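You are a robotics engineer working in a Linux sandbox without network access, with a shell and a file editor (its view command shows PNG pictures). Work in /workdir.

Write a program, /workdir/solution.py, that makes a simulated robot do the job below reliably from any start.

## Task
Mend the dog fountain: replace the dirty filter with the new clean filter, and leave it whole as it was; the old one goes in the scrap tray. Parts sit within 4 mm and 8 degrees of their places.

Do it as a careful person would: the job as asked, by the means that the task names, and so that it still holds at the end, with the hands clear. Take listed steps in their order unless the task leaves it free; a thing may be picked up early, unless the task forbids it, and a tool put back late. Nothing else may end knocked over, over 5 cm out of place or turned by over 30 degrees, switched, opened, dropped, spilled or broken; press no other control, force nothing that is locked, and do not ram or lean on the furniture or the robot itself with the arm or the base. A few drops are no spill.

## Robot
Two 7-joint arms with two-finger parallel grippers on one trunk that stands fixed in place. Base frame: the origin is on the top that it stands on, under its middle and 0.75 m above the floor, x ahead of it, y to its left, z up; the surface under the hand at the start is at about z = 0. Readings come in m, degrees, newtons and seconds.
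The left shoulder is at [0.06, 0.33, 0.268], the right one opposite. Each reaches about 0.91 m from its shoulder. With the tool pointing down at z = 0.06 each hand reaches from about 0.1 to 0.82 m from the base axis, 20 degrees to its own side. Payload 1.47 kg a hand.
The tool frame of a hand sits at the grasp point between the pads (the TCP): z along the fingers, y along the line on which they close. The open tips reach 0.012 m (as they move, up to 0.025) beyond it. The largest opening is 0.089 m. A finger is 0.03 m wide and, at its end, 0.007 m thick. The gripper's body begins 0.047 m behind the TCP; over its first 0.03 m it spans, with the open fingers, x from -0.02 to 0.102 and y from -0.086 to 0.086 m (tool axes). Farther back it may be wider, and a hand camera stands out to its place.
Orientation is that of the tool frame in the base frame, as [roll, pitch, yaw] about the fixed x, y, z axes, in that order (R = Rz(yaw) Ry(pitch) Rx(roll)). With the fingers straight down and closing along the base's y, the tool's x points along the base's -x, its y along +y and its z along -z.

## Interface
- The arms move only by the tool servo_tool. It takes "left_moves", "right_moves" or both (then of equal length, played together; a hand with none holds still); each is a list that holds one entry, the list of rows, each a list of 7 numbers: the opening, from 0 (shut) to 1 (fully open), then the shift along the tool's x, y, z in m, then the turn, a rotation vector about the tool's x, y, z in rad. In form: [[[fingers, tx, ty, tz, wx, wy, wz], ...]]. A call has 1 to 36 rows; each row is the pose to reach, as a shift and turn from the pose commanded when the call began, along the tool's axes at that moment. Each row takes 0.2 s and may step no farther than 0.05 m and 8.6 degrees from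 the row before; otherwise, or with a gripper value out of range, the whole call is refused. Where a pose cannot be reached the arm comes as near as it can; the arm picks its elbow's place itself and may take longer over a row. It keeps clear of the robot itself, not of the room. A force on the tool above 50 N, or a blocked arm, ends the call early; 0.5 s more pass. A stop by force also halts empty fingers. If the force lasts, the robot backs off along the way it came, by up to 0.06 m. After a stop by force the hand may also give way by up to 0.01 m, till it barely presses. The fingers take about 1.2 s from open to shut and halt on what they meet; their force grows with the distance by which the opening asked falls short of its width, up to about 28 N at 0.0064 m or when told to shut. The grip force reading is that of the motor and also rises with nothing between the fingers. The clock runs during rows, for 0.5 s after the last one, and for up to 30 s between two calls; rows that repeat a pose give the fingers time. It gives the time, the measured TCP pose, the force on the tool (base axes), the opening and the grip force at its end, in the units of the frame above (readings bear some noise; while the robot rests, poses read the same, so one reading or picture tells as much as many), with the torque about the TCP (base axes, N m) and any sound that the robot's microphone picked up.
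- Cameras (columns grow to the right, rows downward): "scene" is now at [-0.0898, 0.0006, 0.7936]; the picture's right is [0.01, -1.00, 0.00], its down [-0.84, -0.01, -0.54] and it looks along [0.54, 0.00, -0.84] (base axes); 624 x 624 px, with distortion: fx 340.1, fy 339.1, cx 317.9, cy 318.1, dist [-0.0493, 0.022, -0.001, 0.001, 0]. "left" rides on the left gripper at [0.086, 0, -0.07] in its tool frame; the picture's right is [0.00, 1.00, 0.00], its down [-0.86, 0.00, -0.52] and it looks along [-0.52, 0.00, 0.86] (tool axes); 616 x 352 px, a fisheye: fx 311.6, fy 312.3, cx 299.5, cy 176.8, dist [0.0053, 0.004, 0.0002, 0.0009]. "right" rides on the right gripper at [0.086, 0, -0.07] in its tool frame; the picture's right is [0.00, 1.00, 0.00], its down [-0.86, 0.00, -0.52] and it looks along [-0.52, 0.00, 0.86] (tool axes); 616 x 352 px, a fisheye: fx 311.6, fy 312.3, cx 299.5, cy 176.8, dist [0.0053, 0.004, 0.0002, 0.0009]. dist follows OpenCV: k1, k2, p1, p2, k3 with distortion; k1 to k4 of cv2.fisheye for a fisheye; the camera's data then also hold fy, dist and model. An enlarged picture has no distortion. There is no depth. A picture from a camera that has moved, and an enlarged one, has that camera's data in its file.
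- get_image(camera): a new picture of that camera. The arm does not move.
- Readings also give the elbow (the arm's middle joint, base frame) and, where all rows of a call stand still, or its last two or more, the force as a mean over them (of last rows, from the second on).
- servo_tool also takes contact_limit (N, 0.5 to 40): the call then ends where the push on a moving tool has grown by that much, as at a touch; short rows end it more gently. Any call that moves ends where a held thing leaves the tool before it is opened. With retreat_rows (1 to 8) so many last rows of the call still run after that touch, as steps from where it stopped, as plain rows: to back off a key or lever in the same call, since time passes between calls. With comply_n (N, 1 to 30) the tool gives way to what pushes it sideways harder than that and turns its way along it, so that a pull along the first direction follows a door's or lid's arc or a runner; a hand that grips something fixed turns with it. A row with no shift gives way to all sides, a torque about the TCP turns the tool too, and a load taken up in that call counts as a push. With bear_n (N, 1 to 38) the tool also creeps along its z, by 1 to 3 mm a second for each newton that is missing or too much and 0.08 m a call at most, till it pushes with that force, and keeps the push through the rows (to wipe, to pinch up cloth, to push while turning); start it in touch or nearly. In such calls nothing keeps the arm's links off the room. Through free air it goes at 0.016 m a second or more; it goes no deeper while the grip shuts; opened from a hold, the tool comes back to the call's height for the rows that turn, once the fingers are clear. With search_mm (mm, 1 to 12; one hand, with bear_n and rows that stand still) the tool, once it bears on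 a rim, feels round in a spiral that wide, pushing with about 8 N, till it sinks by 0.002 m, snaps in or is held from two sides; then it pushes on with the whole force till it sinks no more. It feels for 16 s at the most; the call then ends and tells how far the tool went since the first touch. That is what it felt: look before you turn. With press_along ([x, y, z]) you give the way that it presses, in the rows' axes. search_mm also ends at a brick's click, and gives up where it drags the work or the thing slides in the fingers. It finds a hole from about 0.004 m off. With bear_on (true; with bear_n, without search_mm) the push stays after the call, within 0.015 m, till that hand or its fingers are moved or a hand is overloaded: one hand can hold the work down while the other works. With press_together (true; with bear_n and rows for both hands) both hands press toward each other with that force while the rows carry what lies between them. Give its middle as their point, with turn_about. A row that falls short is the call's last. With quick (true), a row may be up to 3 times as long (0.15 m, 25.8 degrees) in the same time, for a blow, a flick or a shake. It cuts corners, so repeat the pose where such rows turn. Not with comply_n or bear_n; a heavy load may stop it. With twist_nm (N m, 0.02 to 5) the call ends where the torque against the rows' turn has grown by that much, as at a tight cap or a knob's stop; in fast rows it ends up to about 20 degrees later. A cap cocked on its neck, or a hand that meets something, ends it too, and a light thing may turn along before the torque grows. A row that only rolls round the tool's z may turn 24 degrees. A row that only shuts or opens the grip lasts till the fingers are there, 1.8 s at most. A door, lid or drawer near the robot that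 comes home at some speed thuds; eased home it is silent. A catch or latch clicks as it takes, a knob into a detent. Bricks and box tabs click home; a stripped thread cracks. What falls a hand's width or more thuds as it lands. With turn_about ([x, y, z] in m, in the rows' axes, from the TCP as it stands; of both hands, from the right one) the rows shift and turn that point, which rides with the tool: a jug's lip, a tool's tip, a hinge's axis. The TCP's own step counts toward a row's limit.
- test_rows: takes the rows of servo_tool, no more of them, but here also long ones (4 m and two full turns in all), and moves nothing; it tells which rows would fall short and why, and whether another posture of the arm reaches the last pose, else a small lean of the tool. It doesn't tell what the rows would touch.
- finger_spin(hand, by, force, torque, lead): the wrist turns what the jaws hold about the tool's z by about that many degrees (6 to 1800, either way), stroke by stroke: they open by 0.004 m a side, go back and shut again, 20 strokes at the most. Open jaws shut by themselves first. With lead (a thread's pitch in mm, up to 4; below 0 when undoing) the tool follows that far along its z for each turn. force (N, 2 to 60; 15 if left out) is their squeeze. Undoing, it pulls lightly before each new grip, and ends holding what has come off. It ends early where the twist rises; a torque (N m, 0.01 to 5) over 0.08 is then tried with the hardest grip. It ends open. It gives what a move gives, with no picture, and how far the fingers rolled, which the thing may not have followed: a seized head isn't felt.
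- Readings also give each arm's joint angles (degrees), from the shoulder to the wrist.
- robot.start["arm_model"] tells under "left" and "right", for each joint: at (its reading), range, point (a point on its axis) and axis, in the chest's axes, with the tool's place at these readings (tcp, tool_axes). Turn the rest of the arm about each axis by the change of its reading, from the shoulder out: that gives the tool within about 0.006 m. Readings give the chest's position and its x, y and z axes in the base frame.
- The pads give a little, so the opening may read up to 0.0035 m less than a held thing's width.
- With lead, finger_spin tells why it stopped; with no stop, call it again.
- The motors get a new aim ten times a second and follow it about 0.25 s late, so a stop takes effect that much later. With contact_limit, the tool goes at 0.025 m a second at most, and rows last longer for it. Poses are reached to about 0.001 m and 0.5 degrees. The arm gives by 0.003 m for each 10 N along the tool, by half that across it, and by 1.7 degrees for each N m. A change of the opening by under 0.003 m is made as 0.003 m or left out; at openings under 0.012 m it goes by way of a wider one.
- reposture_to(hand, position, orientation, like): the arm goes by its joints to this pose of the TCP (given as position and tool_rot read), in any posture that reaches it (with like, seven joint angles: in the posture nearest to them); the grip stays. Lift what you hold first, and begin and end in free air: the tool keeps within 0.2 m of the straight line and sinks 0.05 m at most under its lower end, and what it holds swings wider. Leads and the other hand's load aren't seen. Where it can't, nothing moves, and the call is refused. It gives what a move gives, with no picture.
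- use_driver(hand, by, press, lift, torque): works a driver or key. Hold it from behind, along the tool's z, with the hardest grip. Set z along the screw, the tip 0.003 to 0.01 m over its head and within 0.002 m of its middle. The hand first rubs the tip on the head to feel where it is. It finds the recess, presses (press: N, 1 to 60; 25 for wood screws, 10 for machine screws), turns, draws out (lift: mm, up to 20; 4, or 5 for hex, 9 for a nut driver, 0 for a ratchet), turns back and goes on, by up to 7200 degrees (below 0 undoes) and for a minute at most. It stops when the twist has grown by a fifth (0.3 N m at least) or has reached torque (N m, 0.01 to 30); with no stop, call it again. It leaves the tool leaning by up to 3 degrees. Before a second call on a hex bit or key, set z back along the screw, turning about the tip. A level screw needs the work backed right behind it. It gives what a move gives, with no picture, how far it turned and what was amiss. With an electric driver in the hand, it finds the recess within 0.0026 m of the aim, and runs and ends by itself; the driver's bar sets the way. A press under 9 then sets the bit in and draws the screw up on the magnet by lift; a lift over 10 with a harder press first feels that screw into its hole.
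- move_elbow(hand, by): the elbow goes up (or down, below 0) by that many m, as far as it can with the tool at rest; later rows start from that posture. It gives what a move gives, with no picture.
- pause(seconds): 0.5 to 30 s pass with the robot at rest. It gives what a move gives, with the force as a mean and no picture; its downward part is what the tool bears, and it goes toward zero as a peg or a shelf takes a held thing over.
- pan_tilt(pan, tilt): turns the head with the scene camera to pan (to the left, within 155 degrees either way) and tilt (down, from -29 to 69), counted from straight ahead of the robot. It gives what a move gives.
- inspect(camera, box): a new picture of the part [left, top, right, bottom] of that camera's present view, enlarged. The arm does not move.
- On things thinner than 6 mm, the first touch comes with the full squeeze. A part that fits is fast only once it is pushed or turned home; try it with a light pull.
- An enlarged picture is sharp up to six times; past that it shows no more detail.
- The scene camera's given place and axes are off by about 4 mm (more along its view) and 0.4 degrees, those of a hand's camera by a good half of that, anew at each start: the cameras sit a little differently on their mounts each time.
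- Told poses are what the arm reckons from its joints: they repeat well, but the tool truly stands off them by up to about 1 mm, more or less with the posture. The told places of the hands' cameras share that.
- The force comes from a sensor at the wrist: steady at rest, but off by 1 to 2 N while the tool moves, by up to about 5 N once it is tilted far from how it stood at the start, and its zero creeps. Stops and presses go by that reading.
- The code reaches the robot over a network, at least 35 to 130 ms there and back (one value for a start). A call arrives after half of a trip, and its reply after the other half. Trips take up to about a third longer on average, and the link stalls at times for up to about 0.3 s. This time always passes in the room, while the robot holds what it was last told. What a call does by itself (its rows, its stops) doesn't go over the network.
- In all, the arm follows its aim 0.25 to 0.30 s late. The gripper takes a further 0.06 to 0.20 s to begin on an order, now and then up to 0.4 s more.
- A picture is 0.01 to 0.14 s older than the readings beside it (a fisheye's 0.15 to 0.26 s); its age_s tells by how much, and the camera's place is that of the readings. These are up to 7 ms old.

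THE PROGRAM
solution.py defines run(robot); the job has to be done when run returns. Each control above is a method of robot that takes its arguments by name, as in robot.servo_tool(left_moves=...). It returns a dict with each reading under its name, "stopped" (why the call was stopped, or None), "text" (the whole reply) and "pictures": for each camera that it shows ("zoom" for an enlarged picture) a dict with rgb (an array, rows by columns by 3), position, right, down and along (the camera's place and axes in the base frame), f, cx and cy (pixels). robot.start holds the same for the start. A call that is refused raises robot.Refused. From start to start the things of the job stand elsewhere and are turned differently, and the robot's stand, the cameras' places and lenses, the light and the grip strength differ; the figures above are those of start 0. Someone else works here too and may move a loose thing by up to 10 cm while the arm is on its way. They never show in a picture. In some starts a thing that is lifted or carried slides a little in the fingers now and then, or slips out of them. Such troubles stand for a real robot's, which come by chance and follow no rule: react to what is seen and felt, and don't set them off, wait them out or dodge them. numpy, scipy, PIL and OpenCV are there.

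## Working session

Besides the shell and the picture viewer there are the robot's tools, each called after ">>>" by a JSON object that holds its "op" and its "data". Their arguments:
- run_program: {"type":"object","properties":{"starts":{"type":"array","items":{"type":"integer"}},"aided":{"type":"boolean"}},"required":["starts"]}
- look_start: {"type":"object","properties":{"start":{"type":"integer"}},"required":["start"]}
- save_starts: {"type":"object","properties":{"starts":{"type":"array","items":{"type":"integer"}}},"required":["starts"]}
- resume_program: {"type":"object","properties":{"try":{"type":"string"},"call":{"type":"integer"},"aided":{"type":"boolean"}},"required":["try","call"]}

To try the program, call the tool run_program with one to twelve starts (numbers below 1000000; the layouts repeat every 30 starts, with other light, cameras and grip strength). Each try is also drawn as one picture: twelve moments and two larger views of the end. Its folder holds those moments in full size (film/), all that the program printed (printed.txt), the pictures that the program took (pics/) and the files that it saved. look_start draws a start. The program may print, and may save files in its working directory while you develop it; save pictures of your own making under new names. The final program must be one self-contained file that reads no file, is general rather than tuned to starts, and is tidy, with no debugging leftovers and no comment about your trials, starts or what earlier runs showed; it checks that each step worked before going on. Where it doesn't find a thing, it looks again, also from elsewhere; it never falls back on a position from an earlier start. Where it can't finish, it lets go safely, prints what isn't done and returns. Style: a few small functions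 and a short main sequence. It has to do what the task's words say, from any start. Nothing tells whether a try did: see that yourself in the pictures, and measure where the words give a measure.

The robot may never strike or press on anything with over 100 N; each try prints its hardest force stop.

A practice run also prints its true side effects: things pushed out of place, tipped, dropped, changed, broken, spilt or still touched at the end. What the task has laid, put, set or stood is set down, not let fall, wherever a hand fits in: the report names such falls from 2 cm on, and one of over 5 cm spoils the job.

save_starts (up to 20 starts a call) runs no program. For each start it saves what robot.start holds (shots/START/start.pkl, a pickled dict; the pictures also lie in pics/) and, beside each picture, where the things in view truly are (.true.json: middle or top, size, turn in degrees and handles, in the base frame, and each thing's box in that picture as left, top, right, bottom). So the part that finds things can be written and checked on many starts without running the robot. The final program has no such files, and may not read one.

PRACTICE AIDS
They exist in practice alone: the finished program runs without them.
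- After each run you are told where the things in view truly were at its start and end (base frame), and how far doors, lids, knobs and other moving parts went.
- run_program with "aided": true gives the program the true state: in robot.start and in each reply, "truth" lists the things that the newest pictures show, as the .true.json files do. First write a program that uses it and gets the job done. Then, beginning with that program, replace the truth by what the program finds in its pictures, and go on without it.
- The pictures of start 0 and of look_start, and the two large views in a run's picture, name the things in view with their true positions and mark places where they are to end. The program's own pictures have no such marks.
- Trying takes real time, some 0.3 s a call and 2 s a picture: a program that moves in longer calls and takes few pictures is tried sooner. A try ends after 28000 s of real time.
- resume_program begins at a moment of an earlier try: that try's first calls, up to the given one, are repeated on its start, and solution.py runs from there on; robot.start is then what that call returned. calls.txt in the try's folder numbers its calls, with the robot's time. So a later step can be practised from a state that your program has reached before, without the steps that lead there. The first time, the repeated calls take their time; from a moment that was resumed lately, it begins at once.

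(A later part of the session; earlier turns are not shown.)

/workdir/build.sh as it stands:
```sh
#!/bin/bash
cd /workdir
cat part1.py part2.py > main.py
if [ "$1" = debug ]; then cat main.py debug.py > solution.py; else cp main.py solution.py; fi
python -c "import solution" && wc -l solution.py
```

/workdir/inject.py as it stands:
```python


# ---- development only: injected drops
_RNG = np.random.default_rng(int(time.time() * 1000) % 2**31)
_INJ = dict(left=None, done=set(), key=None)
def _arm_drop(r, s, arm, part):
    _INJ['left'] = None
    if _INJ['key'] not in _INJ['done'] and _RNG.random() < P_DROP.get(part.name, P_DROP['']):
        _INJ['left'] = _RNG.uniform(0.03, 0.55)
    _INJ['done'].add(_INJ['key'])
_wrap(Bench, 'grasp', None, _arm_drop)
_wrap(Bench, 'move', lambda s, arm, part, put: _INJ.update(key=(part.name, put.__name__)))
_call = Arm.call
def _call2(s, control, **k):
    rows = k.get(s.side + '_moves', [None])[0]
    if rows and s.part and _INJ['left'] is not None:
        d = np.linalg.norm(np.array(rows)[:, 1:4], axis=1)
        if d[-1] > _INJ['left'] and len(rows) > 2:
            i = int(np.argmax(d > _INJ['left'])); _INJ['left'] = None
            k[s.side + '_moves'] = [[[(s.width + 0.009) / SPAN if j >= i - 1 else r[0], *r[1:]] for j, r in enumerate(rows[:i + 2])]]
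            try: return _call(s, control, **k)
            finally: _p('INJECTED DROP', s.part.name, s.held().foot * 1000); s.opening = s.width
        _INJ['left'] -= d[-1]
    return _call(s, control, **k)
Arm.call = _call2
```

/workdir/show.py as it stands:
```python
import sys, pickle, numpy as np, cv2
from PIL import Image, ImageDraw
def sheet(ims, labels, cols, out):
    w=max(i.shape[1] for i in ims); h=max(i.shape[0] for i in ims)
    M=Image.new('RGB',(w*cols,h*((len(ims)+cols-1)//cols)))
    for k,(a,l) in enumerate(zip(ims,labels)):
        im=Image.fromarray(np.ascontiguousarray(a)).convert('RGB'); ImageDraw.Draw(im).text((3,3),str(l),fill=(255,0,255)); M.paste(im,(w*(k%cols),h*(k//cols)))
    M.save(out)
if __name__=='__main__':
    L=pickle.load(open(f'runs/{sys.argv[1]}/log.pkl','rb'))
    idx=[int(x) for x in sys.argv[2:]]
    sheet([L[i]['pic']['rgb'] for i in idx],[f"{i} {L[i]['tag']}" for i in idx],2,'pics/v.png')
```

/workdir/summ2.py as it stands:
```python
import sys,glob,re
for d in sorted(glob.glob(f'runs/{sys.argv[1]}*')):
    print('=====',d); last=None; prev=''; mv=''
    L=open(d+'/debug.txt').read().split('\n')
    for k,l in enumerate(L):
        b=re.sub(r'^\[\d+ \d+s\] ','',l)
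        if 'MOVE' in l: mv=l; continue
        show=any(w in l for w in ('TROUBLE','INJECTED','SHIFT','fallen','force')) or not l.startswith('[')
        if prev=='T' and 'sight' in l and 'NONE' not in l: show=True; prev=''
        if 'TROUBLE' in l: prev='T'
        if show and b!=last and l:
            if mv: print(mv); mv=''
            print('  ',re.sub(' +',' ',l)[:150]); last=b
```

```bash
cd /workdir && cat runs/043_start52/debug.txt | cut -c1-190 | head -50; head -40 runs/043_start52/trace.txt | cut -c1-130
```

```text
[0 0s] MOVE right drinking dish park
[4 305s]   REPOSTURE right [ 151.   -29.6  -97.4  107.8   -8.6   83.  -121.2] [336.5   0.4   0. ]
[10 314s]   axis #0 [336.5   0.4] [('drin', '0.28', '103.2'), ('bowl', '0.39', '4.2')] [0.336, 0.0, 0.077]
[14 318s]   sight drinking dish #1 [337.4   1.7 145.1] yaw -2 tilt 25.4 m 1.00 err [ 0.1 -0.4  0.2] tt 25
[20 331s]   sight drinking dish #2 [337.3   2.3 145.1] yaw -2 tilt 25.4 m 0.96 err [-0.   0.2  0.2] tt 25
[23 335s]   sight drinking dish #3 [337.4   2.2 145.2] yaw -2 tilt 25.4 m 0.79 err [0.1 0.2 0.2] tt 25
[26 339s]   sight drinking dish #4 [337.3   2.3 145.2] yaw -2 tilt 25.3 m 0.76 err [-0.   0.2  0.2] tt 25
[41 353s]   slide r 183.4 14 True [342.   13.4 184.2] load [ 0.2 -0.1 -1.2] foot 156.8
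[41 353s]   spot [ 303.5 -199.6    6. ]
[46 358s]   hold drinking dish #5 moved [-0.4  0.2 -0.5] 0.1deg m 0.71 err [ 0.3  0.5 -0.3] tt 0
[48 367s]   hold drinking dish #6 moved [-0.   0.4  0.2] 0.0deg m 0.73 err [ 0.5  0.7 -0. ] tt 0
[57 378s]   slide r 30.4 4 False [ 303.3 -200.5   36.7] load [-1.2 -0.5  4.5] foot 6.3
[64 384s]   sight drinking dish #7 [ 302.3 -200.2    6.3] yaw -2 tilt 0.0 m 0.86 err [0.3 0.8 0.3] tt 0
1 299.5 l [376.1 301.1 270.2] [-179.9, -24.9, 179.8] F [-0.3, 0.1, 0.2] w 0.0883 J [44, -12, -37, 119, -3, 96, -170]  
2 300.4 l [376.6 299.8 269.6] [-179.9, -25.4, -179.7] F [-0.5, 0.3, -0.1] w 0.0883 J [44, -12, -37, 118, -3, 96, -170] G 
3 301.2 l [376.8 300.8 269.8] [179.5, -24.8, -180.0] F [-0.6, 0.2, 0.0] w 0.0883 J [44, -12, -37, 119, -4, 96, -170] G 
4 304.7 r [337.4   0.7 230.4] [179.8, -25.1, 179.8] F [-0.3, 0.1, 0.1] w 0.0888 J [151, -30, -97, 108, -9, 83, -121]  
5 305.9 r [337.3   0.6 280.6] [179.7, -25.0, 179.8] F [-0.2, 0.6, -0.1] w 0.0888 J [150, -27, -94, 102, -6, 90, -121]  
6 307.6 r [337.1   0.3 280.4] [-180.0, -0.2, 179.9] F [-0.5, 0.0, 0.4] w 0.0888 J [122, -22, -62, 117, -20, 75, -113]  
7 310.0 r [336.2   0.7 280. ] [-179.8, -24.9, -180.0] F [-0.3, 0.5, 0.5] w 0.0888 J [39, 6, 2, 101, 16, 92, -141]  
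8 313.4 r [336.9  -0.  230.5] [179.8, -24.8, -179.9] F [-0.1, 0.0, 0.4] w 0.0888 J [39, 7, 2, 108, 16, 85, -143] G 
9 314.3 r [336.6   0.7 229.9] [179.7, -25.3, -179.9] F [-0.3, 0.4, 0.4] w 0.0888 J [39, 7, 2, 107, 16, 85, -143] G 
11 315.9 r [336.1   0.3 269.5] [-179.9, -25.2, 179.8] F [-0.1, 0.6, 0.3] w 0.0888 J [39, 6, 2, 102, 16, 91, -141]  
12 316.8 r [335.8   0.6 270.8] [-179.8, -24.7, 179.8] F [-0.5, 0.4, 0.1] w 0.0888 J [39, 6, 2, 103, 16, 91, -141] G 
13 317.6 r [337.1   0.3 269.3] [-179.8, -25.2, -179.7] F [-0.5, 0.2, 0.4] w 0.0888 J [39, 6, 2, 102, 16, 91, -142] G 
15 326.4 r [343.2  14.5 243. ] [-156.4, -9.5, 177.3] F [0.1, 0.3, 0.2] w 0.0515 J [48, 16, 7, 93, -7, 96, -124]  
16 327.2 r [341.8  13.9 244.3] [-156.5, -9.5, 177.8] F [-0.2, 0.5, 0.3] w 0.0515 J [48, 16, 7, 94, -7, 96, -124] G 
17 328.1 r [343.1  13.6 242.9] [-156.4, -9.5, 177.8] F [-0.1, 0.2, 0.3] w 0.0515 J [48, 16, 7, 94, -7, 96, -124] G 
18 330.6 r [354.2  41.8 236.7] [-156.0, -9.5, 177.2] F [-0.4, 0.2, 0.2] w 0.0515 J [49, 22, 7, 85, -7, 98, -123] G 
19 331.4 r [355.3  41.4 236.5] [-156.5, -9.5, 177.8] F [-0.4, 0.3, 0.2] w 0.0515 J [49, 22, 7, 86, -7, 97, -123] G 
21 334.6 r [347.   27.3 200.4] [-156.0, -9.5, 177.2] F [-0.4, 0.2, 0.4] w 0.0515 J [48, 20, 7, 94, -7, 91, -122] G 
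22 335.4 r [347.6  26.  200.4] [-156.5, -9.5, 177.8] F [-0.7, 0.4, 0.2] w 0.0515 J [48, 20, 7, 95, -7, 90, -123] G 
24 338.3 r [343.4  15.  173.8] [-156.5, -9.5, 177.8] F [-0.4, 0.4, 0.3] w 0.0515 J [47, 19, 7, 101, -8, 86, -123] G 
25 339.2 r [342.3  14.1 173.6] [-156.0, -9.0, 177.2] F [-0.4, 0.3, 0.2] w 0.0515 J [47, 19, 7, 101, -8, 86, -122] G 
27 340.4 r [342.5  15.1 173.7] [-156.5, -9.5, 177.8] F [-0.1, 0.0, 0.1] w 0.0515 J [47, 18, 8, 101, -8, 86, -123] G 
28 341.3 r [342.1  13.8 172.4] [-156.5, -9.5, 177.8] F [-0.6, 0.3, 0.2] w 0.0515 J [47, 18, 8, 101, -8, 85, -123] G 
29 342.8 r [342.1  13.9 172.6] [-156.5, -9.5, 177.8] F [-0.4, 0.4, 0.3] w 0.032 J [47, 18, 8, 101, -8, 85, -123]  
30 343.6 r [342.   13.7 172.8] [-156.5, -9.5, 177.8] F [-0.5, 0.3, 0.0] w 0.032 J [47, 18, 8, 101, -8, 85, -123]  
31 344.5 r [342.4  14.2 174.2] [-156.5, -9.5, 177.8] F [-0.5, 0.5, 0.3] w 0.032 J [47, 18, 8, 101, -8, 85, -123]  
32 345.3 r [342.4  13.9 175.2] [-156.5, -9.5, 177.8] F [-0.6, 0.6, -1.4] w 0.032 J [47, 18, 8, 101, -8, 86, -123]  
33 346.2 r [342.3  13.9 176.4] [-156.6, -9.5, 177.8] F [-0.2, 0.7, -1.3] w 0.032 J [47, 18, 8, 101, -8, 86, -123]  
34 347.0 r [342.3  14.7 177.9] [-156.6, -9.4, 177.8] F [-0.3, 0.3, -1.3] w 0.032 J [47, 18, 8, 101, -8, 86, -123]  
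35 347.9 r [342.1  14.2 178.6] [-156.6, -9.4, 177.8] F [-0.3, 0.1, -1.1] w 0.032 J [47, 18, 8, 101, -8, 86, -123]  
36 348.7 r [342.  14. 180.] [-156.6, -9.4, 177.8] F [-0.4, -0.1, -1.3] w 0.032 J [47, 18, 8, 101, -8, 86, -123]  
37 349.6 r [342.   13.9 180.3] [-156.5, -9.5, 177.8] F [-0.3, 0.1, -1.1] w 0.032 J [47, 18, 8, 101, -8, 86, -123]  
38 350.4 r [342.   14.1 181.1] [-156.5, -9.5, 177.8] F [-0.7, 0.1, -0.9] w 0.032 J [47, 18, 8, 101, -8, 86, -123]  
39 351.3 r [342.3  13.8 182.6] [-156.5, -9.5, 177.8] F [-0.4, 0.0, -1.4] w 0.032 J [47, 18, 8, 100, -8, 87, -123]  
40 352.1 r [342.   13.8 183.1] [-156.5, -9.5, 177.8] F [-0.6, 0.0, -1.3] w 0.032 J [47, 18, 8, 100, -8, 87, -123]  
41 353.0 r [342.   13.4 184.2] [-156.5, -9.5, 177.8] F [-0.4, 0.2, -1.0] w 0.032 J [47, 18, 8, 100, -8, 87, -123]  
42 354.2 r [342.5  13.8 231. ] [-156.5, -9.5, 177.8] F [-0.3, 0.6, -1.4] w 0.032 J [47, 16, 8, 95, -7, 94, -124]  
43 356.9 r [ 301.8 -199.5  230.2] [-179.6, -0.2, 177.7] F [-0.5, 0.1, -1.4] w 0.032 J [38, -40, -8, 150, -6, 70, -144]  
44 357.7 r [ 303.2 -200.4  230.2] [179.6, 0.1, 177.7] F [-0.3, 0.3, -1.1] w 0.032 J [38, -41, -8, 151, -5, 69, -144] G 
45 358.5 r [ 303.4 -200.1  230.3] [179.7, 0.1, 177.7] F [-0.3, 0.2, -1.2] w 0.032 J [38, -41, -8, 151, -5, 69, -144] G 
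```

```bash
cd /workdir && ./build.sh debug; (echo "P_DROP = {'': 0.6, 'spout head': 0, 'spout tube': 0}"; sed 's/uniform(0.03, 0.55)/uniform(0.1, 0.4)/' inject.py) >> solution.py; python -c "import solution"
```

```text
966 solution.py
```

>>> {"op": "run_program", "data": {"starts": [54,30,33,35,38,42], "aided": true}}

```text
start 54: the program ran to its end; ended at 1085 s after 764 calls; force stops 0; side effects: none; picture: runs/044_start54/film.png
truly, at the start (base frame, m): clean filter middle [0.495, 0.384, 0.019], turned 83.0 degrees; drinking dish middle [0.336, 0.0, 0.114], turned -90.0 degrees; spout tube middle [0.336, 0.0, 0.144], turned -90.0 degrees; spout head middle [0.336, 0.0, 0.166], turned -90.0 degrees; fountain scrap top [0.436, -0.36, 0.01], turned -90.0 degrees; dog fountain middle [0.336, 0.0, 0.077], turned -90.0 degrees; grey work board middle [0.366, 0.0, 0.003], turned -90.0 degrees; scrap tray middle [0.436, -0.36, 0.019], turned -90.0 degrees
truly, at the end (base frame, m): clean filter middle [0.337, 0.0, 0.069], turned 90.0 degrees; hair strainer middle [0.336, 0.0, 0.092], turned -90.0 degrees; drinking dish middle [0.313, -0.125, 0.081], turned -54.0 degrees; spout tube middle [0.336, 0.201, 0.026], turned -90.0 degrees; spout head middle [0.336, 0.201, 0.048], turned -90.0 degrees; dirty filter middle [0.436, -0.359, 0.023], turned -90.0 degrees; fountain scrap top [0.436, -0.36, 0.01], turned -90.0 degrees; scrap tray middle [0.436, -0.36, 0.019], turned -90.0 degrees; dog fountain middle [0.336, 0.0, 0.077], turned -90.0 degrees; dog fountain leaflet middle [0.728, -0.351, 0.133], turned -82.0 degrees; grey work board middle [0.366, 0.0, 0.003], turned -90.0 degrees; folded purple t-shirt middle [0.715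, 0.345, 0.031], turned 91.0 degrees; folded green t-shirt middle [0.705, 0.34, 0.01], turned 89.0 degrees
Stopped because the drinking dish has moved. Not done: putting the fountain together.
 end 764 calls 1085s

start 30: the program ran to its end; ended at 886 s after 656 calls; force stops 0; side effects: none; picture: runs/044_start30/film.png
truly, at the start (base frame, m): clean filter middle [0.47, 0.377, 0.019], turned 171.0 degrees; drinking dish middle [0.336, 0.0, 0.114], turned -90.0 degrees; spout tube middle [0.336, 0.0, 0.144], turned -90.0 degrees; spout head middle [0.336, 0.0, 0.166], turned -90.0 degrees; fountain scrap top [0.436, -0.36, 0.01], turned -90.0 degrees; dog fountain middle [0.336, 0.0, 0.077], turned -90.0 degrees; grey work board middle [0.366, 0.0, 0.003], turned -90.0 degrees
truly, at the end (base frame, m): clean filter middle [0.336, 0.001, 0.069], turned 152.0 degrees; hair strainer middle [0.466, -0.114, 0.016], turned 177.0 degrees; drinking dish middle [0.303, -0.201, 0.016], turned -85.0 degrees; spout tube middle [0.337, 0.2, 0.026], turned -90.0 degrees; spout head middle [0.337, 0.2, 0.048], turned -90.0 degrees; dirty filter middle [0.434, -0.36, 0.023], turned -90.0 degrees; fountain scrap top [0.436, -0.36, 0.01], turned -90.0 degrees; scrap tray middle [0.436, -0.36, 0.019], turned -90.0 degrees; dog fountain middle [0.336, 0.0, 0.077], turned -90.0 degrees; dog fountain leaflet middle [0.725, -0.354, 0.133], turned -101.0 degrees; grey work board middle [0.366, 0.0, 0.003], turned -90.0 degrees; folded purple t-shirt middle [0.715, 0.345, 0.031], turned 91.0 degrees; folded green t-shirt middle [0.705, 0.341, 0.01], turned 89.0 degrees
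Stopped because the hair strainer is not in the fingers. Not done: putting the fountain together.
 end 656 calls 886s

start 33: the program ran to its end; ended at 1498 s after 1256 calls; force stops 0; side effects: fountain dish was dropped, not set down; fountain old was dropped, not set down; picture: runs/044_start33/film.png
truly, at the start (base frame, m): clean filter middle [0.442, 0.268, 0.019], turned -34.0 degrees; drinking dish middle [0.336, 0.0, 0.114], turned -90.0 degrees; spout tube middle [0.336, 0.0, 0.144], turned -90.0 degrees; spout head middle [0.336, 0.0, 0.166], turned -90.0 degrees; fountain scrap top [0.436, -0.36, 0.01], turned -90.0 degrees; dog fountain middle [0.336, 0.0, 0.077], turned -90.0 degrees; scrap tray middle [0.436, -0.36, 0.019], turned -90.0 degrees; grey work board middle [0.366, 0.0, 0.003], turned -90.0 degrees
truly, at the end (base frame, m): drinking dish middle [0.336, -0.001, 0.114], turned 105.0 degrees; spout tube middle [0.336, 0.0, 0.144], turned -90.0 degrees; spout head middle [0.336, 0.0, 0.166], turned -90.0 degrees; dirty filter middle [0.438, -0.361, 0.023], turned -86.0 degrees; fountain scrap top [0.423, -0.36, 0.01], turned -91.0 degrees; scrap tray middle [0.423, -0.36, 0.019], turned -91.0 degrees; dog fountain leaflet middle [0.693, -0.362, 0.133], turned -89.0 degrees; dog fountain middle [0.336, 0.0, 0.077], turned -90.0 degrees; grey work board middle [0.366, 0.0, 0.003], turned -90.0 degrees; folded purple t-shirt middle [0.715, 0.345, 0.031], turned 91.0 degrees; folded green t-shirt middle [0.705, 0.34, 0.01], turned 89.0 degrees
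 end 1256 calls 1498s

start 35: the program ran to its end; ended at 1847 s after 1555 calls; force stops 0; side effects: fountain dish was dropped, not set down; fountain filter was dropped, not set down; picture: runs/044_start35/film.png
truly, at the start (base frame, m): clean filter middle [0.363, 0.373, 0.019], turned 158.0 degrees; drinking dish middle [0.336, 0.0, 0.114], turned -90.0 degrees; spout tube middle [0.336, 0.0, 0.144], turned -90.0 degrees; spout head middle [0.336, 0.0, 0.166], turned -90.0 degrees; fountain scrap top [0.436, -0.36, 0.01], turned -90.0 degrees; dog fountain middle [0.336, 0.0, 0.077], turned -90.0 degrees; grey work board middle [0.366, 0.0, 0.003], turned -90.0 degrees; scrap tray middle [0.436, -0.36, 0.019], turned -90.0 degrees
truly, at the end (base frame, m): drinking dish middle [0.337, 0.0, 0.114], turned 106.0 degrees; spout tube middle [0.336, 0.0, 0.144], turned -90.0 degrees; spout head middle [0.336, 0.0, 0.166], turned 0.0 degrees; dirty filter middle [0.436, -0.36, 0.023], turned -97.0 degrees; fountain scrap top [0.436, -0.36, 0.01], turned -90.0 degrees; scrap tray middle [0.436, -0.36, 0.019], turned -90.0 degrees; dog fountain middle [0.336, 0.0, 0.077], turned -90.0 degrees; dog fountain leaflet middle [0.73, -0.334, 0.133], turned -96.0 degrees; grey work board middle [0.366, 0.0, 0.003], turned -90.0 degrees; folded purple t-shirt middle [0.715, 0.345, 0.031], turned 91.0 degrees; folded green t-shirt middle [0.705, 0.34, 0.01], turned 89.0 degrees
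 end 1555 calls 1847s

start 38: the program ran to its end; ended at 1218 s after 936 calls; force stops 0; side effects: fountain dish was dropped, not set down; fountain old was dropped, not set down; picture: runs/044_start38/film.png
truly, at the start (base frame, m): clean filter middle [0.333, 0.383, 0.019], turned -22.0 degrees; drinking dish middle [0.336, 0.0, 0.114], turned -90.0 degrees; spout tube middle [0.336, 0.0, 0.144], turned -90.0 degrees; spout head middle [0.336, 0.0, 0.166], turned -90.0 degrees; fountain scrap top [0.436, -0.36, 0.01], turned -90.0 degrees; dog fountain middle [0.336, 0.0, 0.077], turned -90.0 degrees; grey work board middle [0.366, 0.0, 0.003], turned -90.0 degrees; scrap tray middle [0.436, -0.36, 0.019], turned -90.0 degrees
truly, at the end (base frame, m): drinking dish middle [0.336, 0.001, 0.114], turned -61.0 degrees; spout tube middle [0.336, 0.0, 0.144], turned -90.0 degrees; spout head middle [0.336, 0.0, 0.166], turned -90.0 degrees; dirty filter middle [0.435, -0.359, 0.023], turned -90.0 degrees; fountain scrap top [0.436, -0.36, 0.01], turned -90.0 degrees; scrap tray middle [0.436, -0.36, 0.019], turned -90.0 degrees; dog fountain leaflet middle [0.699, -0.35, 0.133], turned -87.0 degrees; dog fountain middle [0.336, 0.0, 0.077], turned -90.0 degrees; grey work board middle [0.366, 0.0, 0.003], turned -90.0 degrees; folded purple t-shirt middle [0.715, 0.345, 0.031], turned 91.0 degrees; folded green t-shirt middle [0.705, 0.34, 0.01], turned 89.0 degrees
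 end 936 calls 1218s

start 42: the program ran to its end; ended at 1212 s after 1013 calls; force stops 1, the hardest at 50 N; side effects: none; picture: runs/044_start42/film.png
truly, at the start (base frame, m): clean filter middle [0.349, 0.361, 0.019], turned 155.0 degrees; drinking dish middle [0.336, 0.1, 0.114], turned -90.0 degrees; spout tube middle [0.336, 0.1, 0.144], turned -90.0 degrees; spout head middle [0.336, 0.1, 0.166], turned -90.0 degrees; fountain scrap top [0.436, -0.26, 0.01], turned -90.0 degrees; dog fountain middle [0.336, 0.1, 0.077], turned -90.0 degrees; grey work board middle [0.366, 0.1, 0.003], turned -90.0 degrees; scrap tray middle [0.436, -0.26, 0.019], turned -90.0 degrees
truly, at the end (base frame, m): drinking dish middle [0.336, 0.1, 0.114], turned 120.0 degrees; spout tube middle [0.335, 0.1, 0.144], turned -90.0 degrees; spout head middle [0.335, 0.1, 0.166], turned -90.0 degrees; dirty filter middle [0.435, -0.259, 0.023], turned -90.0 degrees; fountain scrap top [0.436, -0.26, 0.01], turned -90.0 degrees; scrap tray middle [0.436, -0.26, 0.019], turned -90.0 degrees; dog fountain middle [0.335, 0.1, 0.077], turned -90.0 degrees; grey work board middle [0.366, 0.1, 0.003], turned -90.0 degrees; dog fountain leaflet middle [0.742, -0.245, 0.133], turned -92.0 degrees; folded purple t-shirt middle [0.715, 0.445, 0.031], turned 91.0 degrees; folded green t-shirt middle [0.705, 0.44, 0.01], turned 89.0 degrees
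 end 1013 calls 1212s
```

```bash
cd /workdir; sed -i "s/'SHIFT','fallen','force'/'SHIFT','fallen','force limit','Traceback'/" summ2.py; python summ2.py 044 | cut -c1-170; grep -c REPOSTURE runs/044*/debug.txt
```

```text
===== runs/044_start30
[100 124s] MOVE right drinking dish park
   [132 164s] TROUBLE the drinking dish is not in the fingers
   [132 164s] INJECTED DROP drinking dish [ 306.4 -201.1 198.9]
   [151 190s] sight drinking dish #21 [ 302.8 -185.9 5.3] yaw 5 tilt 0.0 m 1.00 err [-0.2 -0.9 -0.7] tt 0
[199 258s] MOVE right hair strainer park
   [241 309s] TROUBLE the hair strainer is not in the fingers
   [241 309s] INJECTED DROP hair strainer [423.9 -79.7 195.6]
   [254 325s] sight hair strainer #34 [389.3 -47.8 103.9] yaw 1 tilt 0.0 m 0.83 err [ 1.3 -0.8 -0.1] tt 0
[445 580s] MOVE right hair strainer fit
   [489 650s] TROUBLE the hair strainer is not in the fingers
   [489 650s] INJECTED DROP hair strainer [370.1 -32.2 195.9]
   [503 666s] sight hair strainer #65 [ 465.5 -115.1 23.3] yaw -3 tilt 0.0 m 0.63 err [-0.5 -1.1 17.3] tt 180
   [519 692s] TROUBLE the hair strainer is not in the fingers
   [535 713s] sight hair strainer #70 [ 464.9 -114.5 24.5] yaw -1 tilt 0.0 m 0.72 err [-1.1 -0.5 18.5] tt 180
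   [551 738s] TROUBLE the hair strainer is not in the fingers
   [567 758s] sight hair strainer #75 [ 465.1 -115.2 23.2] yaw -2 tilt 3.9 m 0.85 err [-1.6 -1.1 17.1] tt 180
   [582 783s] TROUBLE the hair strainer is not in the fingers
   [597 802s] sight hair strainer #80 [ 464.8 -115. 23.5] yaw -3 tilt 3.5 m 0.85 err [-1.8 -1.1 17.4] tt 180
   [612 826s] TROUBLE the hair strainer is not in the fingers
   [627 846s] sight hair strainer #85 [ 465.1 -115.2 24.4] yaw -3 tilt 0.0 m 0.72 err [-0.9 -1.2 18.4] tt 180
   [643 871s] TROUBLE the hair strainer is not in the fingers
   Stopped because the hair strainer is not in the fingers. Not done: putting the fountain together.
===== runs/044_start33
[187 222s] MOVE right drinking dish park
   [223 267s] TROUBLE the drinking dish is not in the fingers
   [223 267s] INJECTED DROP drinking dish [ 317.5 -110.1 200. ]
   [239 292s] sight drinking dish #29 [ 295.1 -124.5 68. ] yaw -7 tilt 41.0 m 1.00 err [ 0.4 1.2 -0.4] tt 41
   [239 292s] SHIFT drinking dish [ 291.9 -136.1 97.3] yaw 74 lean 10 > 28 w 32 left 0.0 clash 0
[415 537s] MOVE right dirty filter scrap
   [456 601s] TROUBLE the dirty filter is not in the fingers
   [456 601s] INJECTED DROP dirty filter [ 430.8 -245.8 215.9]
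   [471 619s] sight dirty filter #52 [ 430.8 -227.9 10.4] yaw -31 tilt 0.0 m 0.92 err [ 0.8 0.1 -1.6] tt 5
[677 890s] MOVE right drinking dish fit
   [715 941s] TROUBLE the drinking dish is not in the fingers
   [715 941s] INJECTED DROP drinking dish [ 302.2 -200.2 158.1]
   [729 958s] sight drinking dish #83 [ 301.3 -201. 5.5] yaw 2 tilt 0.0 m 1.00 err [-0.7 0. -0.5] tt 0
===== runs/044_start35
[190 213s] MOVE right drinking dish park
   [229 258s] TROUBLE the drinking dish is not in the fingers
   [229 258s] INJECTED DROP drinking dish [ 306.1 -177.7 198.7]
   [245 276s] sight drinking dish #29 [ 320.8 -128.1 69.7] yaw 4 tilt 41.7 m 1.00 err [0.1 1.3 0.2] tt 42
   [245 276s] SHIFT drinking dish [ 319.6 -140.2 98.8] yaw 84 lean 10 > 28 w 32 left 0.0 clash 0
[359 429s] MOVE right hair strainer park
   [400 478s] TROUBLE the hair strainer is not in the fingers
   [400 478s] INJECTED DROP hair strainer [ 512.3 -159.2 195.9]
   [416 496s] sight hair strainer #43 [ 477.1 -131. 7.3] yaw 1 tilt 0.0 m 0.83 err [0.1 0. 1.3] tt 0
[465 562s] MOVE right dirty filter scrap
   [494 608s] TROUBLE the dirty filter is not in the fingers
   [509 626s] sight dirty filter #56 [336.2 0.5 54.1] yaw -30 tilt 0.0 m 0.81 err [ 0.2 -0.5 -1.9] tt 0
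   [526 662s] TROUBLE the dirty filter is not in the fingers
   [542 680s] sight dirty filter #61 [336.9 0.8 53.9] yaw -38 tilt 0.0 m 0.82 err [ 0.9 -0.2 -2.1] tt 0
[594 758s] MOVE left clean filter fit
   [628 807s] TROUBLE the clean filter is not in the fingers
   [628 807s] INJECTED DROP clean filter [350.7 208.9 187.6]
   [642 822s] sight clean filter #76 [356.1 256.4 18. ] yaw -18 tilt 12.5 m 0.88 err [-0.4 -0.8 -0.3] tt 13
[707 907s] MOVE right hair strainer fit
   [749 972s] TROUBLE the hair strainer is not in the fingers
   [749 972s] INJECTED DROP hair strainer [ 510.1 -159.3 196.3]
   [764 990s] sight hair strainer #89 [ 508. -160.8 7.3] yaw 1 tilt 0.0 m 0.83 err [ 0. -0.8 1.3] tt 0
[824 1062s] MOVE right drinking dish fit
   [861 1109s] TROUBLE the drinking dish is not in the fingers
   [861 1109s] INJECTED DROP drinking dish [ 301.6 -199.1 198.7]
   [877 1127s] sight drinking dish #102 [ 302.8 -199.9 5.9] yaw 5 tilt 0.0 m 1.00 err [ 0.8 0.1 -0.1] tt 0
   [896 1152s] TROUBLE the drinking dish is not in the fingers
   [911 1170s] sight drinking dish #107 [ 302.3 -199.8 6. ] yaw 6 tilt 0.0 m 1.00 err [ 0.3 0.2 -0. ] tt 0
[1132 1400s] MOVE left spout head fit
   [1174 1447s] TROUBLE the spout head is not in the fingers
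   [1224 1523s] fallen spout head #138 [335.7 174.3 29. ] yaw 180 tilt 180.0 m 1.00 err [-0.3 -1.7 -0.5] tt 180
   [1224 1523s] SHIFT spout head [339.4 174.3 37.7] yaw 180 lean 35 > 65 w 50 left 76.0 clash 0
   [1304 1619s] sight spout head #139 [454.2 161.1 9. ] yaw 9 tilt 0.0 m 1.00 err [-0.8 -0.9 2.5] tt 0
===== runs/044_start38
[106 132s] MOVE right drinking dish park
   [146 180s] TROUBLE the drinking dish is not in the fingers
   [146 180s] INJECTED DROP drinking dish [ 306. -176.9 199. ]
   [159 196s] sight drinking dish #21 [ 314. -128.3 68.4] yaw -3 tilt 41.0 m 1.00 err [0.7 2.3 0.9] tt 41
   [159 196s] SHIFT drinking dish [ 311.6 -140. 97.6] yaw 79 lean 10 > 27 w 32 left 0.0 clash 0
[334 441s] MOVE right dirty filter scrap
   [373 501s] TROUBLE the dirty filter is not in the fingers
   [373 501s] INJECTED DROP dirty filter [ 427.4 -200.6 227.7]
   [388 520s] sight dirty filter #43 [ 421.6 -178.5 10.2] yaw 30 tilt 0.0 m 0.90 err [ 0.6 0.5 -2.8] tt 4
[586 786s] MOVE right drinking dish fit
   [623 838s] TROUBLE the drinking dish is not in the fingers
   [623 838s] INJECTED DROP drinking dish [336.2 0.8 199.1]
   [639 862s] sight drinking dish #75 [ 306.5 -130.9 66.4] yaw 3 tilt 39.7 m 0.92 err [0.2 1.9 0.1] tt 40
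   [639 862s] SHIFT drinking dish [ 304.1 -142.3 95.9] yaw 79 lean 10 > 26 w 32 left 0.0 clash 0
===== runs/044_start42
[110 126s] MOVE right drinking dish park
   [147 167s] TROUBLE the drinking dish is not in the fingers
   [147 167s] INJECTED DROP drinking dish [299.5 7.8 200.5]
   [162 184s] sight drinking dish #21 [299.3 -19.1 71.1] yaw -2 tilt 42.9 m 1.00 err [-0.1 2.3 0.4] tt 43
   [162 184s] SHIFT drinking dish [296.5 -32.7 100.4] yaw 259 lean 25 > -14 w 32 left 0.0 clash 0
   [238 273s] SHIFT drinking dish [295.5 -39.8 96.2] yaw 78 lean 10 > 26 w 32 left 0.0 clash 0
[356 430s] MOVE right hair strainer park
   [392 474s] TROUBLE the hair strainer is not in the fingers
   [392 474s] INJECTED DROP hair strainer [439.8 5.2 196.3]
   [407 492s] sight hair strainer #36 [399.7 43.4 105.2] yaw 4 tilt 0.0 m 0.83 err [0.7 1.4 1.2] tt 0
[459 554s] MOVE right dirty filter scrap
   [495 609s] TROUBLE the dirty filter is not in the fingers
   [495 609s] INJECTED DROP dirty filter [427.1 -98.5 228.4]
   [511 627s] sight dirty filter #49 [403.3 -46.1 9. ] yaw 29 tilt 0.0 m 0.96 err [-0.7 1.9 1. ] tt 2
[561 693s] MOVE left clean filter fit
   [589 734s] TROUBLE the clean filter is not in the fingers
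   [589 734s] INJECTED DROP clean filter [350.6 361.3 109.6]
   [604 751s] sight clean filter #64 [350.7 360. 6.5] yaw 40 tilt 0.0 m 0.96 err [0.7 0. 0.5] tt 0
[665 822s] MOVE right hair strainer fit
   [703 877s] TROUBLE the hair strainer is not in the fingers
   [703 877s] INJECTED DROP hair strainer [457.8 -10.9 195.2]
   [718 895s] sight hair strainer #77 [480. -28.3 8.1] yaw 3 tilt 0.0 m 0.83 err [-1. 0.7 2.1] tt 0
===== runs/044_start54
[113 142s] MOVE right drinking dish park
   [147 184s] TROUBLE the drinking dish is not in the fingers
   [147 184s] INJECTED DROP drinking dish [ 313.8 -130.4 198.5]
   [169 230s] sight drinking dish #24 [335.8 3.1 69.9] yaw 3 tilt 0.0 m 0.45 err [ 22.8 111.1 -12.1] tt 57
   [177 252s] TROUBLE the drinking dish has moved
   [195 273s] sight drinking dish #28 [ 315.1 -103.1 82.1] yaw 11 tilt 51.5 m 0.65 err [0.5 3.2 0.3] tt 52
   [195 273s] SHIFT drinking dish [ 312. -118.5 109.6] yaw 258 lean 25 > -23 w 32 left 0.0 clash 0
[426 594s] MOVE left clean filter fit
   [452 635s] TROUBLE the clean filter is not in the fingers
   [469 662s] sight clean filter #60 [497.1 385.7 6.5] yaw -36 tilt 0.0 m 0.96 err [ 0.1 -0.3 0.5] tt 0
[610 844s] MOVE right drinking dish fit
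   [644 892s] TROUBLE the drinking dish is not in the fingers
   [644 892s] INJECTED DROP drinking dish [332.2 -19.6 198.6]
   [661 918s] sight drinking dish #82 [334.5 1.4 72.8] yaw -3 tilt 0.0 m 0.45 err [ 21.5 126.4 1.8] tt 46
   [667 934s] TROUBLE the drinking dish has moved
   [684 954s] sight drinking dish #85 [329.1 3.8 73.2] yaw -2 tilt 20.3 m 0.55 err [ 12.7 129.4 1.5] tt 46
   [690 971s] TROUBLE the drinking dish has moved
   [706 991s] sight drinking dish #88 [333.4 2.2 73.7] yaw -6 tilt 0.0 m 0.51 err [ 20.4 127.2 2.7] tt 46
   [710 1004s] TROUBLE the drinking dish has moved
   [724 1022s] sight drinking dish #91 [335.3 2.3 71.5] yaw -4 tilt 0.0 m 0.52 err [ 22.3 127.3 0.5] tt 46
   [728 1035s] TROUBLE the drinking dish has moved
   [745 1056s] sight drinking dish #94 [334.5 2.8 71.5] yaw -4 tilt 0.0 m 0.51 err [ 21.5 127.8 0.5] tt 46
   [751 1070s] TROUBLE the drinking dish has moved
   Stopped because the drinking dish has moved. Not done: putting the fountain together.
runs/044_start30/debug.txt:2
runs/044_start33/debug.txt:5
runs/044_start35/debug.txt:8
runs/044_start38/debug.txt:7
runs/044_start42/debug.txt:6
runs/044_start54/debug.txt:6
```

```bash
cd /workdir && grep -n "limit at" runs/044_start42/trace.txt | cut -c1-260; awk '$1>=162 && $1<=240' runs/044_start42/trace.txt | cut -c1-140 | awk 'NR<=22 || NR>48'; python show.py 044_start54 82 85 91 24
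```

```text
113:133 153.4 r [332.8 100.3 134.1] [-179.6, -0.8, -179.7] F [-4.3, -2.6, 0.0] w 0.032 J [48, 14, 10, 115, -3, 51, -121]  ['stopped in row 1 (right hand): the force on the tool passed its limit at 50 N (the readings are from after the']
163 190.1 r [299.3   7.8 279.7] [-179.9, -24.9, -179.9] F [-0.5, 0.0, 0.0] w 0.0887 J [45, 2, 0, 106, 17, 90, -138]  
164 191.7 r [299.2   8.7 279.9] [-179.9, -0.1, -179.8] F [-0.2, 0.3, -0.1] w 0.0887 J [48, -12, 6, 121, 1, 71, -127]  
165 193.7 r [292.1 -53.4 280.2] [-179.8, -24.9, 78.2] F [-0.3, -0.2, -0.4] w 0.0887 J [11, -44, 25, 148, 41, 61, -62]  
166 195.1 r [292.2 -53.3 280.2] [-179.8, -24.9, 78.2] F [-0.4, -0.3, -0.2] w 0.0485 J [11, -44, 25, 148, 41, 61, -62]  
167 196.4 r [292.3 -53.9 205.7] [-179.8, -24.9, 78.2] F [0.0, -0.9, 0.1] w 0.0485 J [14, -38, 29, 156, 47, 47, -68]  
168 200.2 r [292.8 -53.5 145.3] [-179.8, -24.9, 78.2] F [-0.3, -0.2, 0.2] w 0.0485 J [16, -29, 32, 161, 56, 34, -75] G 
169 201.0 r [292.9 -53.4 145.5] [-179.8, -24.9, 78.2] F [-0.3, -0.5, 0.3] w 0.0485 J [16, -29, 32, 161, 56, 34, -75] G 
170 204.4 r [295.9 -31.9 101.2] [-179.8, -24.9, 78.2] F [-0.2, -0.7, 0.2] w 0.0485 J [18, -14, 36, 158, 63, 20, -81] G 
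171 205.2 r [296.9 -33.1 100.2] [-179.8, -24.9, 78.2] F [-0.3, -0.8, 0.3] w 0.0485 J [18, -14, 36, 158, 63, 20, -82] G 
172 206.6 r [296.4 -33.3 101.9] [-179.9, -25.0, 78.4] F [-3.4, -4.7, 5.6] w 0.0312 J [18, -14, 36, 159, 63, 20, -82]  
173 208.7 r [294.3 -46.6 128.9] [-180.0, -25.1, 78.4] F [-1.0, -0.4, 0.1] w 0.0 J [17, -24, 34, 160, 58, 29, -77] G ['stopped in row 9 (righ
174 210.4 r [292.1 -53.3 145.4] [-180.0, -25.0, 78.4] F [-0.6, -0.3, 0.0] w 0.0 J [17, -29, 32, 161, 55, 34, -75] G 
175 212.4 r [292.3 -53.8 280.6] [180.0, -25.1, 78.5] F [-0.3, -0.3, 0.2] w 0.0 J [12, -44, 24, 148, 40, 60, -62]  
176 214.0 r [292.8 -54.  281.1] [-179.9, 0.2, 78.5] F [0.0, 0.4, 0.0] w 0.0 J [3, -30, 38, 130, 18, 76, -46]  
177 215.7 r [477.6 -58.7 279.5] [-179.9, 14.2, 90.0] F [-0.5, 0.6, 0.3] w 0.0 J [37, 11, 2, 94, -11, 84, -49]  
178 217.7 r [475.9 -57.8 136.5] [180.0, 14.2, 90.0] F [-0.3, 0.3, 0.3] w 0.0 J [36, 17, 2, 109, -13, 63, -45]  
179 218.5 r [477.2 -57.9 136.4] [180.0, 14.2, 90.0] F [-0.3, 0.5, 0.3] w 0.0 J [36, 18, 2, 109, -13, 63, -45] G 
180 222.5 r [477.1 -58.6  75.2] [180.0, 14.2, 90.0] F [-0.3, 0.5, 0.4] w 0.0 J [36, 23, 2, 112, -15, 54, -43] G 
181 223.3 r [477.3 -58.2  76.9] [180.0, 14.1, 90.0] F [-0.5, 0.4, 0.2] w 0.0 J [36, 23, 2, 112, -15, 55, -43] G 
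182 224.1 r [477.2 -58.4  75.4] [180.0, 14.2, 90.0] F [-0.3, 0.4, 0.5] w 0.0 J [36, 23, 2, 112, -15, 54, -43]  
183 224.8 r [477.3 -58.3  74.3] [180.0, 14.2, 90.0] F [-0.2, 0.4, 0.4] w 0.0 J [36, 23, 2, 112, -15, 54, -43]  
184 225.6 r [477.3 -58.4  73.4] [180.0, 14.2, 90.0] F [-0.4, 0.4, 0.6] w 0.0 J [36, 23, 2, 112, -15, 54, -43]  
211 246.8 r [477.1 -58.8  46.9] [180.0, 14.2, 90.0] F [-0.3, 0.5, 0.4] w 0.0 J [35, 26, 2, 113, -16, 51, -42]  
212 247.6 r [477.2 -58.7  45.5] [180.0, 14.2, 90.0] F [-0.3, 0.2, 0.4] w 0.0 J [35, 26, 2, 113, -16, 50, -42]  
213 248.4 r [477.4 -58.7  44.5] [180.0, 14.2, 90.0] F [-0.4, 0.7, 0.5] w 0.0 J [35, 26, 2, 113, -16, 50, -42]  
214 249.2 r [477.  -58.9  43.2] [180.0, 14.2, 90.0] F [-0.3, 0.1, 0.3] w 0.0 J [35, 27, 2, 113, -16, 50, -42]  
215 249.9 r [477.  -59.1  42.1] [180.0, 14.2, 90.0] F [-0.6, 0.3, 0.2] w 0.0 J [37, 27, 0, 113, -15, 50, -42]  
216 250.7 r [476.7 -57.9  40.9] [180.0, 14.2, 90.0] F [-0.4, 0.1, 0.3] w 0.0 J [37, 27, 0, 113, -15, 50, -42]  
217 251.5 r [477.8 -58.8  40. ] [180.0, 14.2, 90.0] F [-0.2, 0.5, 0.2] w 0.0 J [37, 27, 0, 113, -15, 50, -42]  
218 252.3 r [477.  -58.5  38.9] [180.0, 14.2, 90.0] F [-0.4, 0.5, 0.6] w 0.0 J [37, 27, 0, 113, -15, 50, -42]  
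219 253.1 r [477.8 -58.7  37.9] [180.0, 14.2, 90.0] F [-0.5, 0.2, 0.4] w 0.0 J [37, 27, 0, 113, -15, 50, -42]  
220 253.9 r [476.8 -58.6  36.8] [180.0, 14.2, 90.0] F [-0.6, 0.6, 0.2] w 0.0 J [37, 27, 0, 113, -15, 49, -42]  
221 254.6 r [476.9 -58.7  36.8] [180.0, 14.2, 90.0] F [-0.6, 0.2, 0.0] w 0.0 J [37, 27, 0, 113, -15, 49, -42]  
222 255.4 r [476.8 -58.9  35.8] [180.0, 14.2, 90.0] F [-0.8, 0.7, 0.3] w 0.0 J [37, 27, 0, 113, -15, 49, -42]  
223 256.2 r [478.  -58.6  34.5] [180.0, 14.2, 90.0] F [-0.5, 0.4, -0.1] w 0.0 J [37, 28, 0, 113, -15, 49, -42]  
224 257.0 r [477.5 -58.6  33.5] [180.0, 14.2, 90.0] F [-0.3, 0.4, 0.0] w 0.0 J [37, 28, 0, 113, -15, 49, -42]  
225 257.8 r [477.7 -58.5  33.2] [180.0, 14.1, 90.0] F [-0.5, 0.3, 1.7] w 0.0 J [37, 28, 0, 113, -15, 49, -42]  
226 258.6 r [477.7 -58.5  33.2] [180.0, 14.1, 90.0] F [-1.8, -1.1, 5.0] w 0.0 J [37, 28, 0, 113, -15, 49, -42]  
227 259.3 r [477.7 -58.5  33.2] [-180.0, 14.0, 90.0] F [-0.9, 1.3, 2.6] w 0.0 J [37, 28, 0, 113, -15, 49, -42]  
228 260.1 r [477.7 -58.5  33.2] [-180.0, 14.0, 90.0] F [-1.1, 2.2, 2.6] w 0.0 J [37, 28, 0, 113, -15, 49, -42]  
229 260.9 r [477.7 -58.5  33.2] [-180.0, 14.1, 90.0] F [-1.3, 1.3, 2.9] w 0.0 J [37, 28, 0, 113, -15, 49, -42]  
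230 261.7 r [477.6 -58.7  33.2] [-180.0, 14.1, 90.0] F [-0.7, 0.8, 0.7] w 0.0 J [37, 28, 0, 113, -15, 49, -42]  
231 262.9 r [477.6 -58.6  34. ] [-180.0, 14.1, 90.0] F [-0.8, 0.2, 3.0] w 0.0195 J [37, 28, 0, 113, -15, 49, -42]  
232 264.2 r [477.1 -58.5  83. ] [-180.0, 14.1, 90.0] F [-0.2, 0.3, -0.2] w 0.02 J [37, 22, 1, 112, -14, 55, -44]  
233 265.0 r [478.5 -58.5  84.2] [-180.0, 14.1, 90.0] F [-0.4, 0.6, 0.1] w 0.02 J [37, 22, 1, 112, -14, 56, -44] G 
234 267.4 r [478.7 -59.2 279.9] [-180.0, 14.1, 90.0] F [-0.5, 0.3, -0.1] w 0.02 J [36, 11, 3, 94, -12, 84, -49]  
235 268.8 r [478.6 -59.5 279.5] [180.0, -0.1, 90.0] F [-0.3, -0.1, -0.1] w 0.02 J [31, 4, 1, 104, 0, 72, -57]  
236 271.4 r [375.1 -98.4 279.6] [-179.9, -25.2, 180.0] F [-0.2, 0.0, -0.1] w 0.02 J [26, 1, 2, 106, 12, 95, -152]  
237 273.2 r [477.6 -58.4 270.2] [180.0, -25.0, -179.9] F [-0.2, -0.3, 0.3] w 0.0885 J [30, 24, -3, 77, 12, 101, -154]  
239 278.3 r [477.2 -58.5 280.6] [180.0, -24.9, 180.0] F [-0.5, 0.0, 0.2] w 0.0885 J [30, 24, -3, 76, 12, 103, -153]  
240 279.9 r [477.1 -58.3 280.4] [179.7, -0.1, 179.9] F [-0.5, 0.0, 0.0] w 0.0885 J [35, 4, -2, 104, 0, 72, -147]  
```

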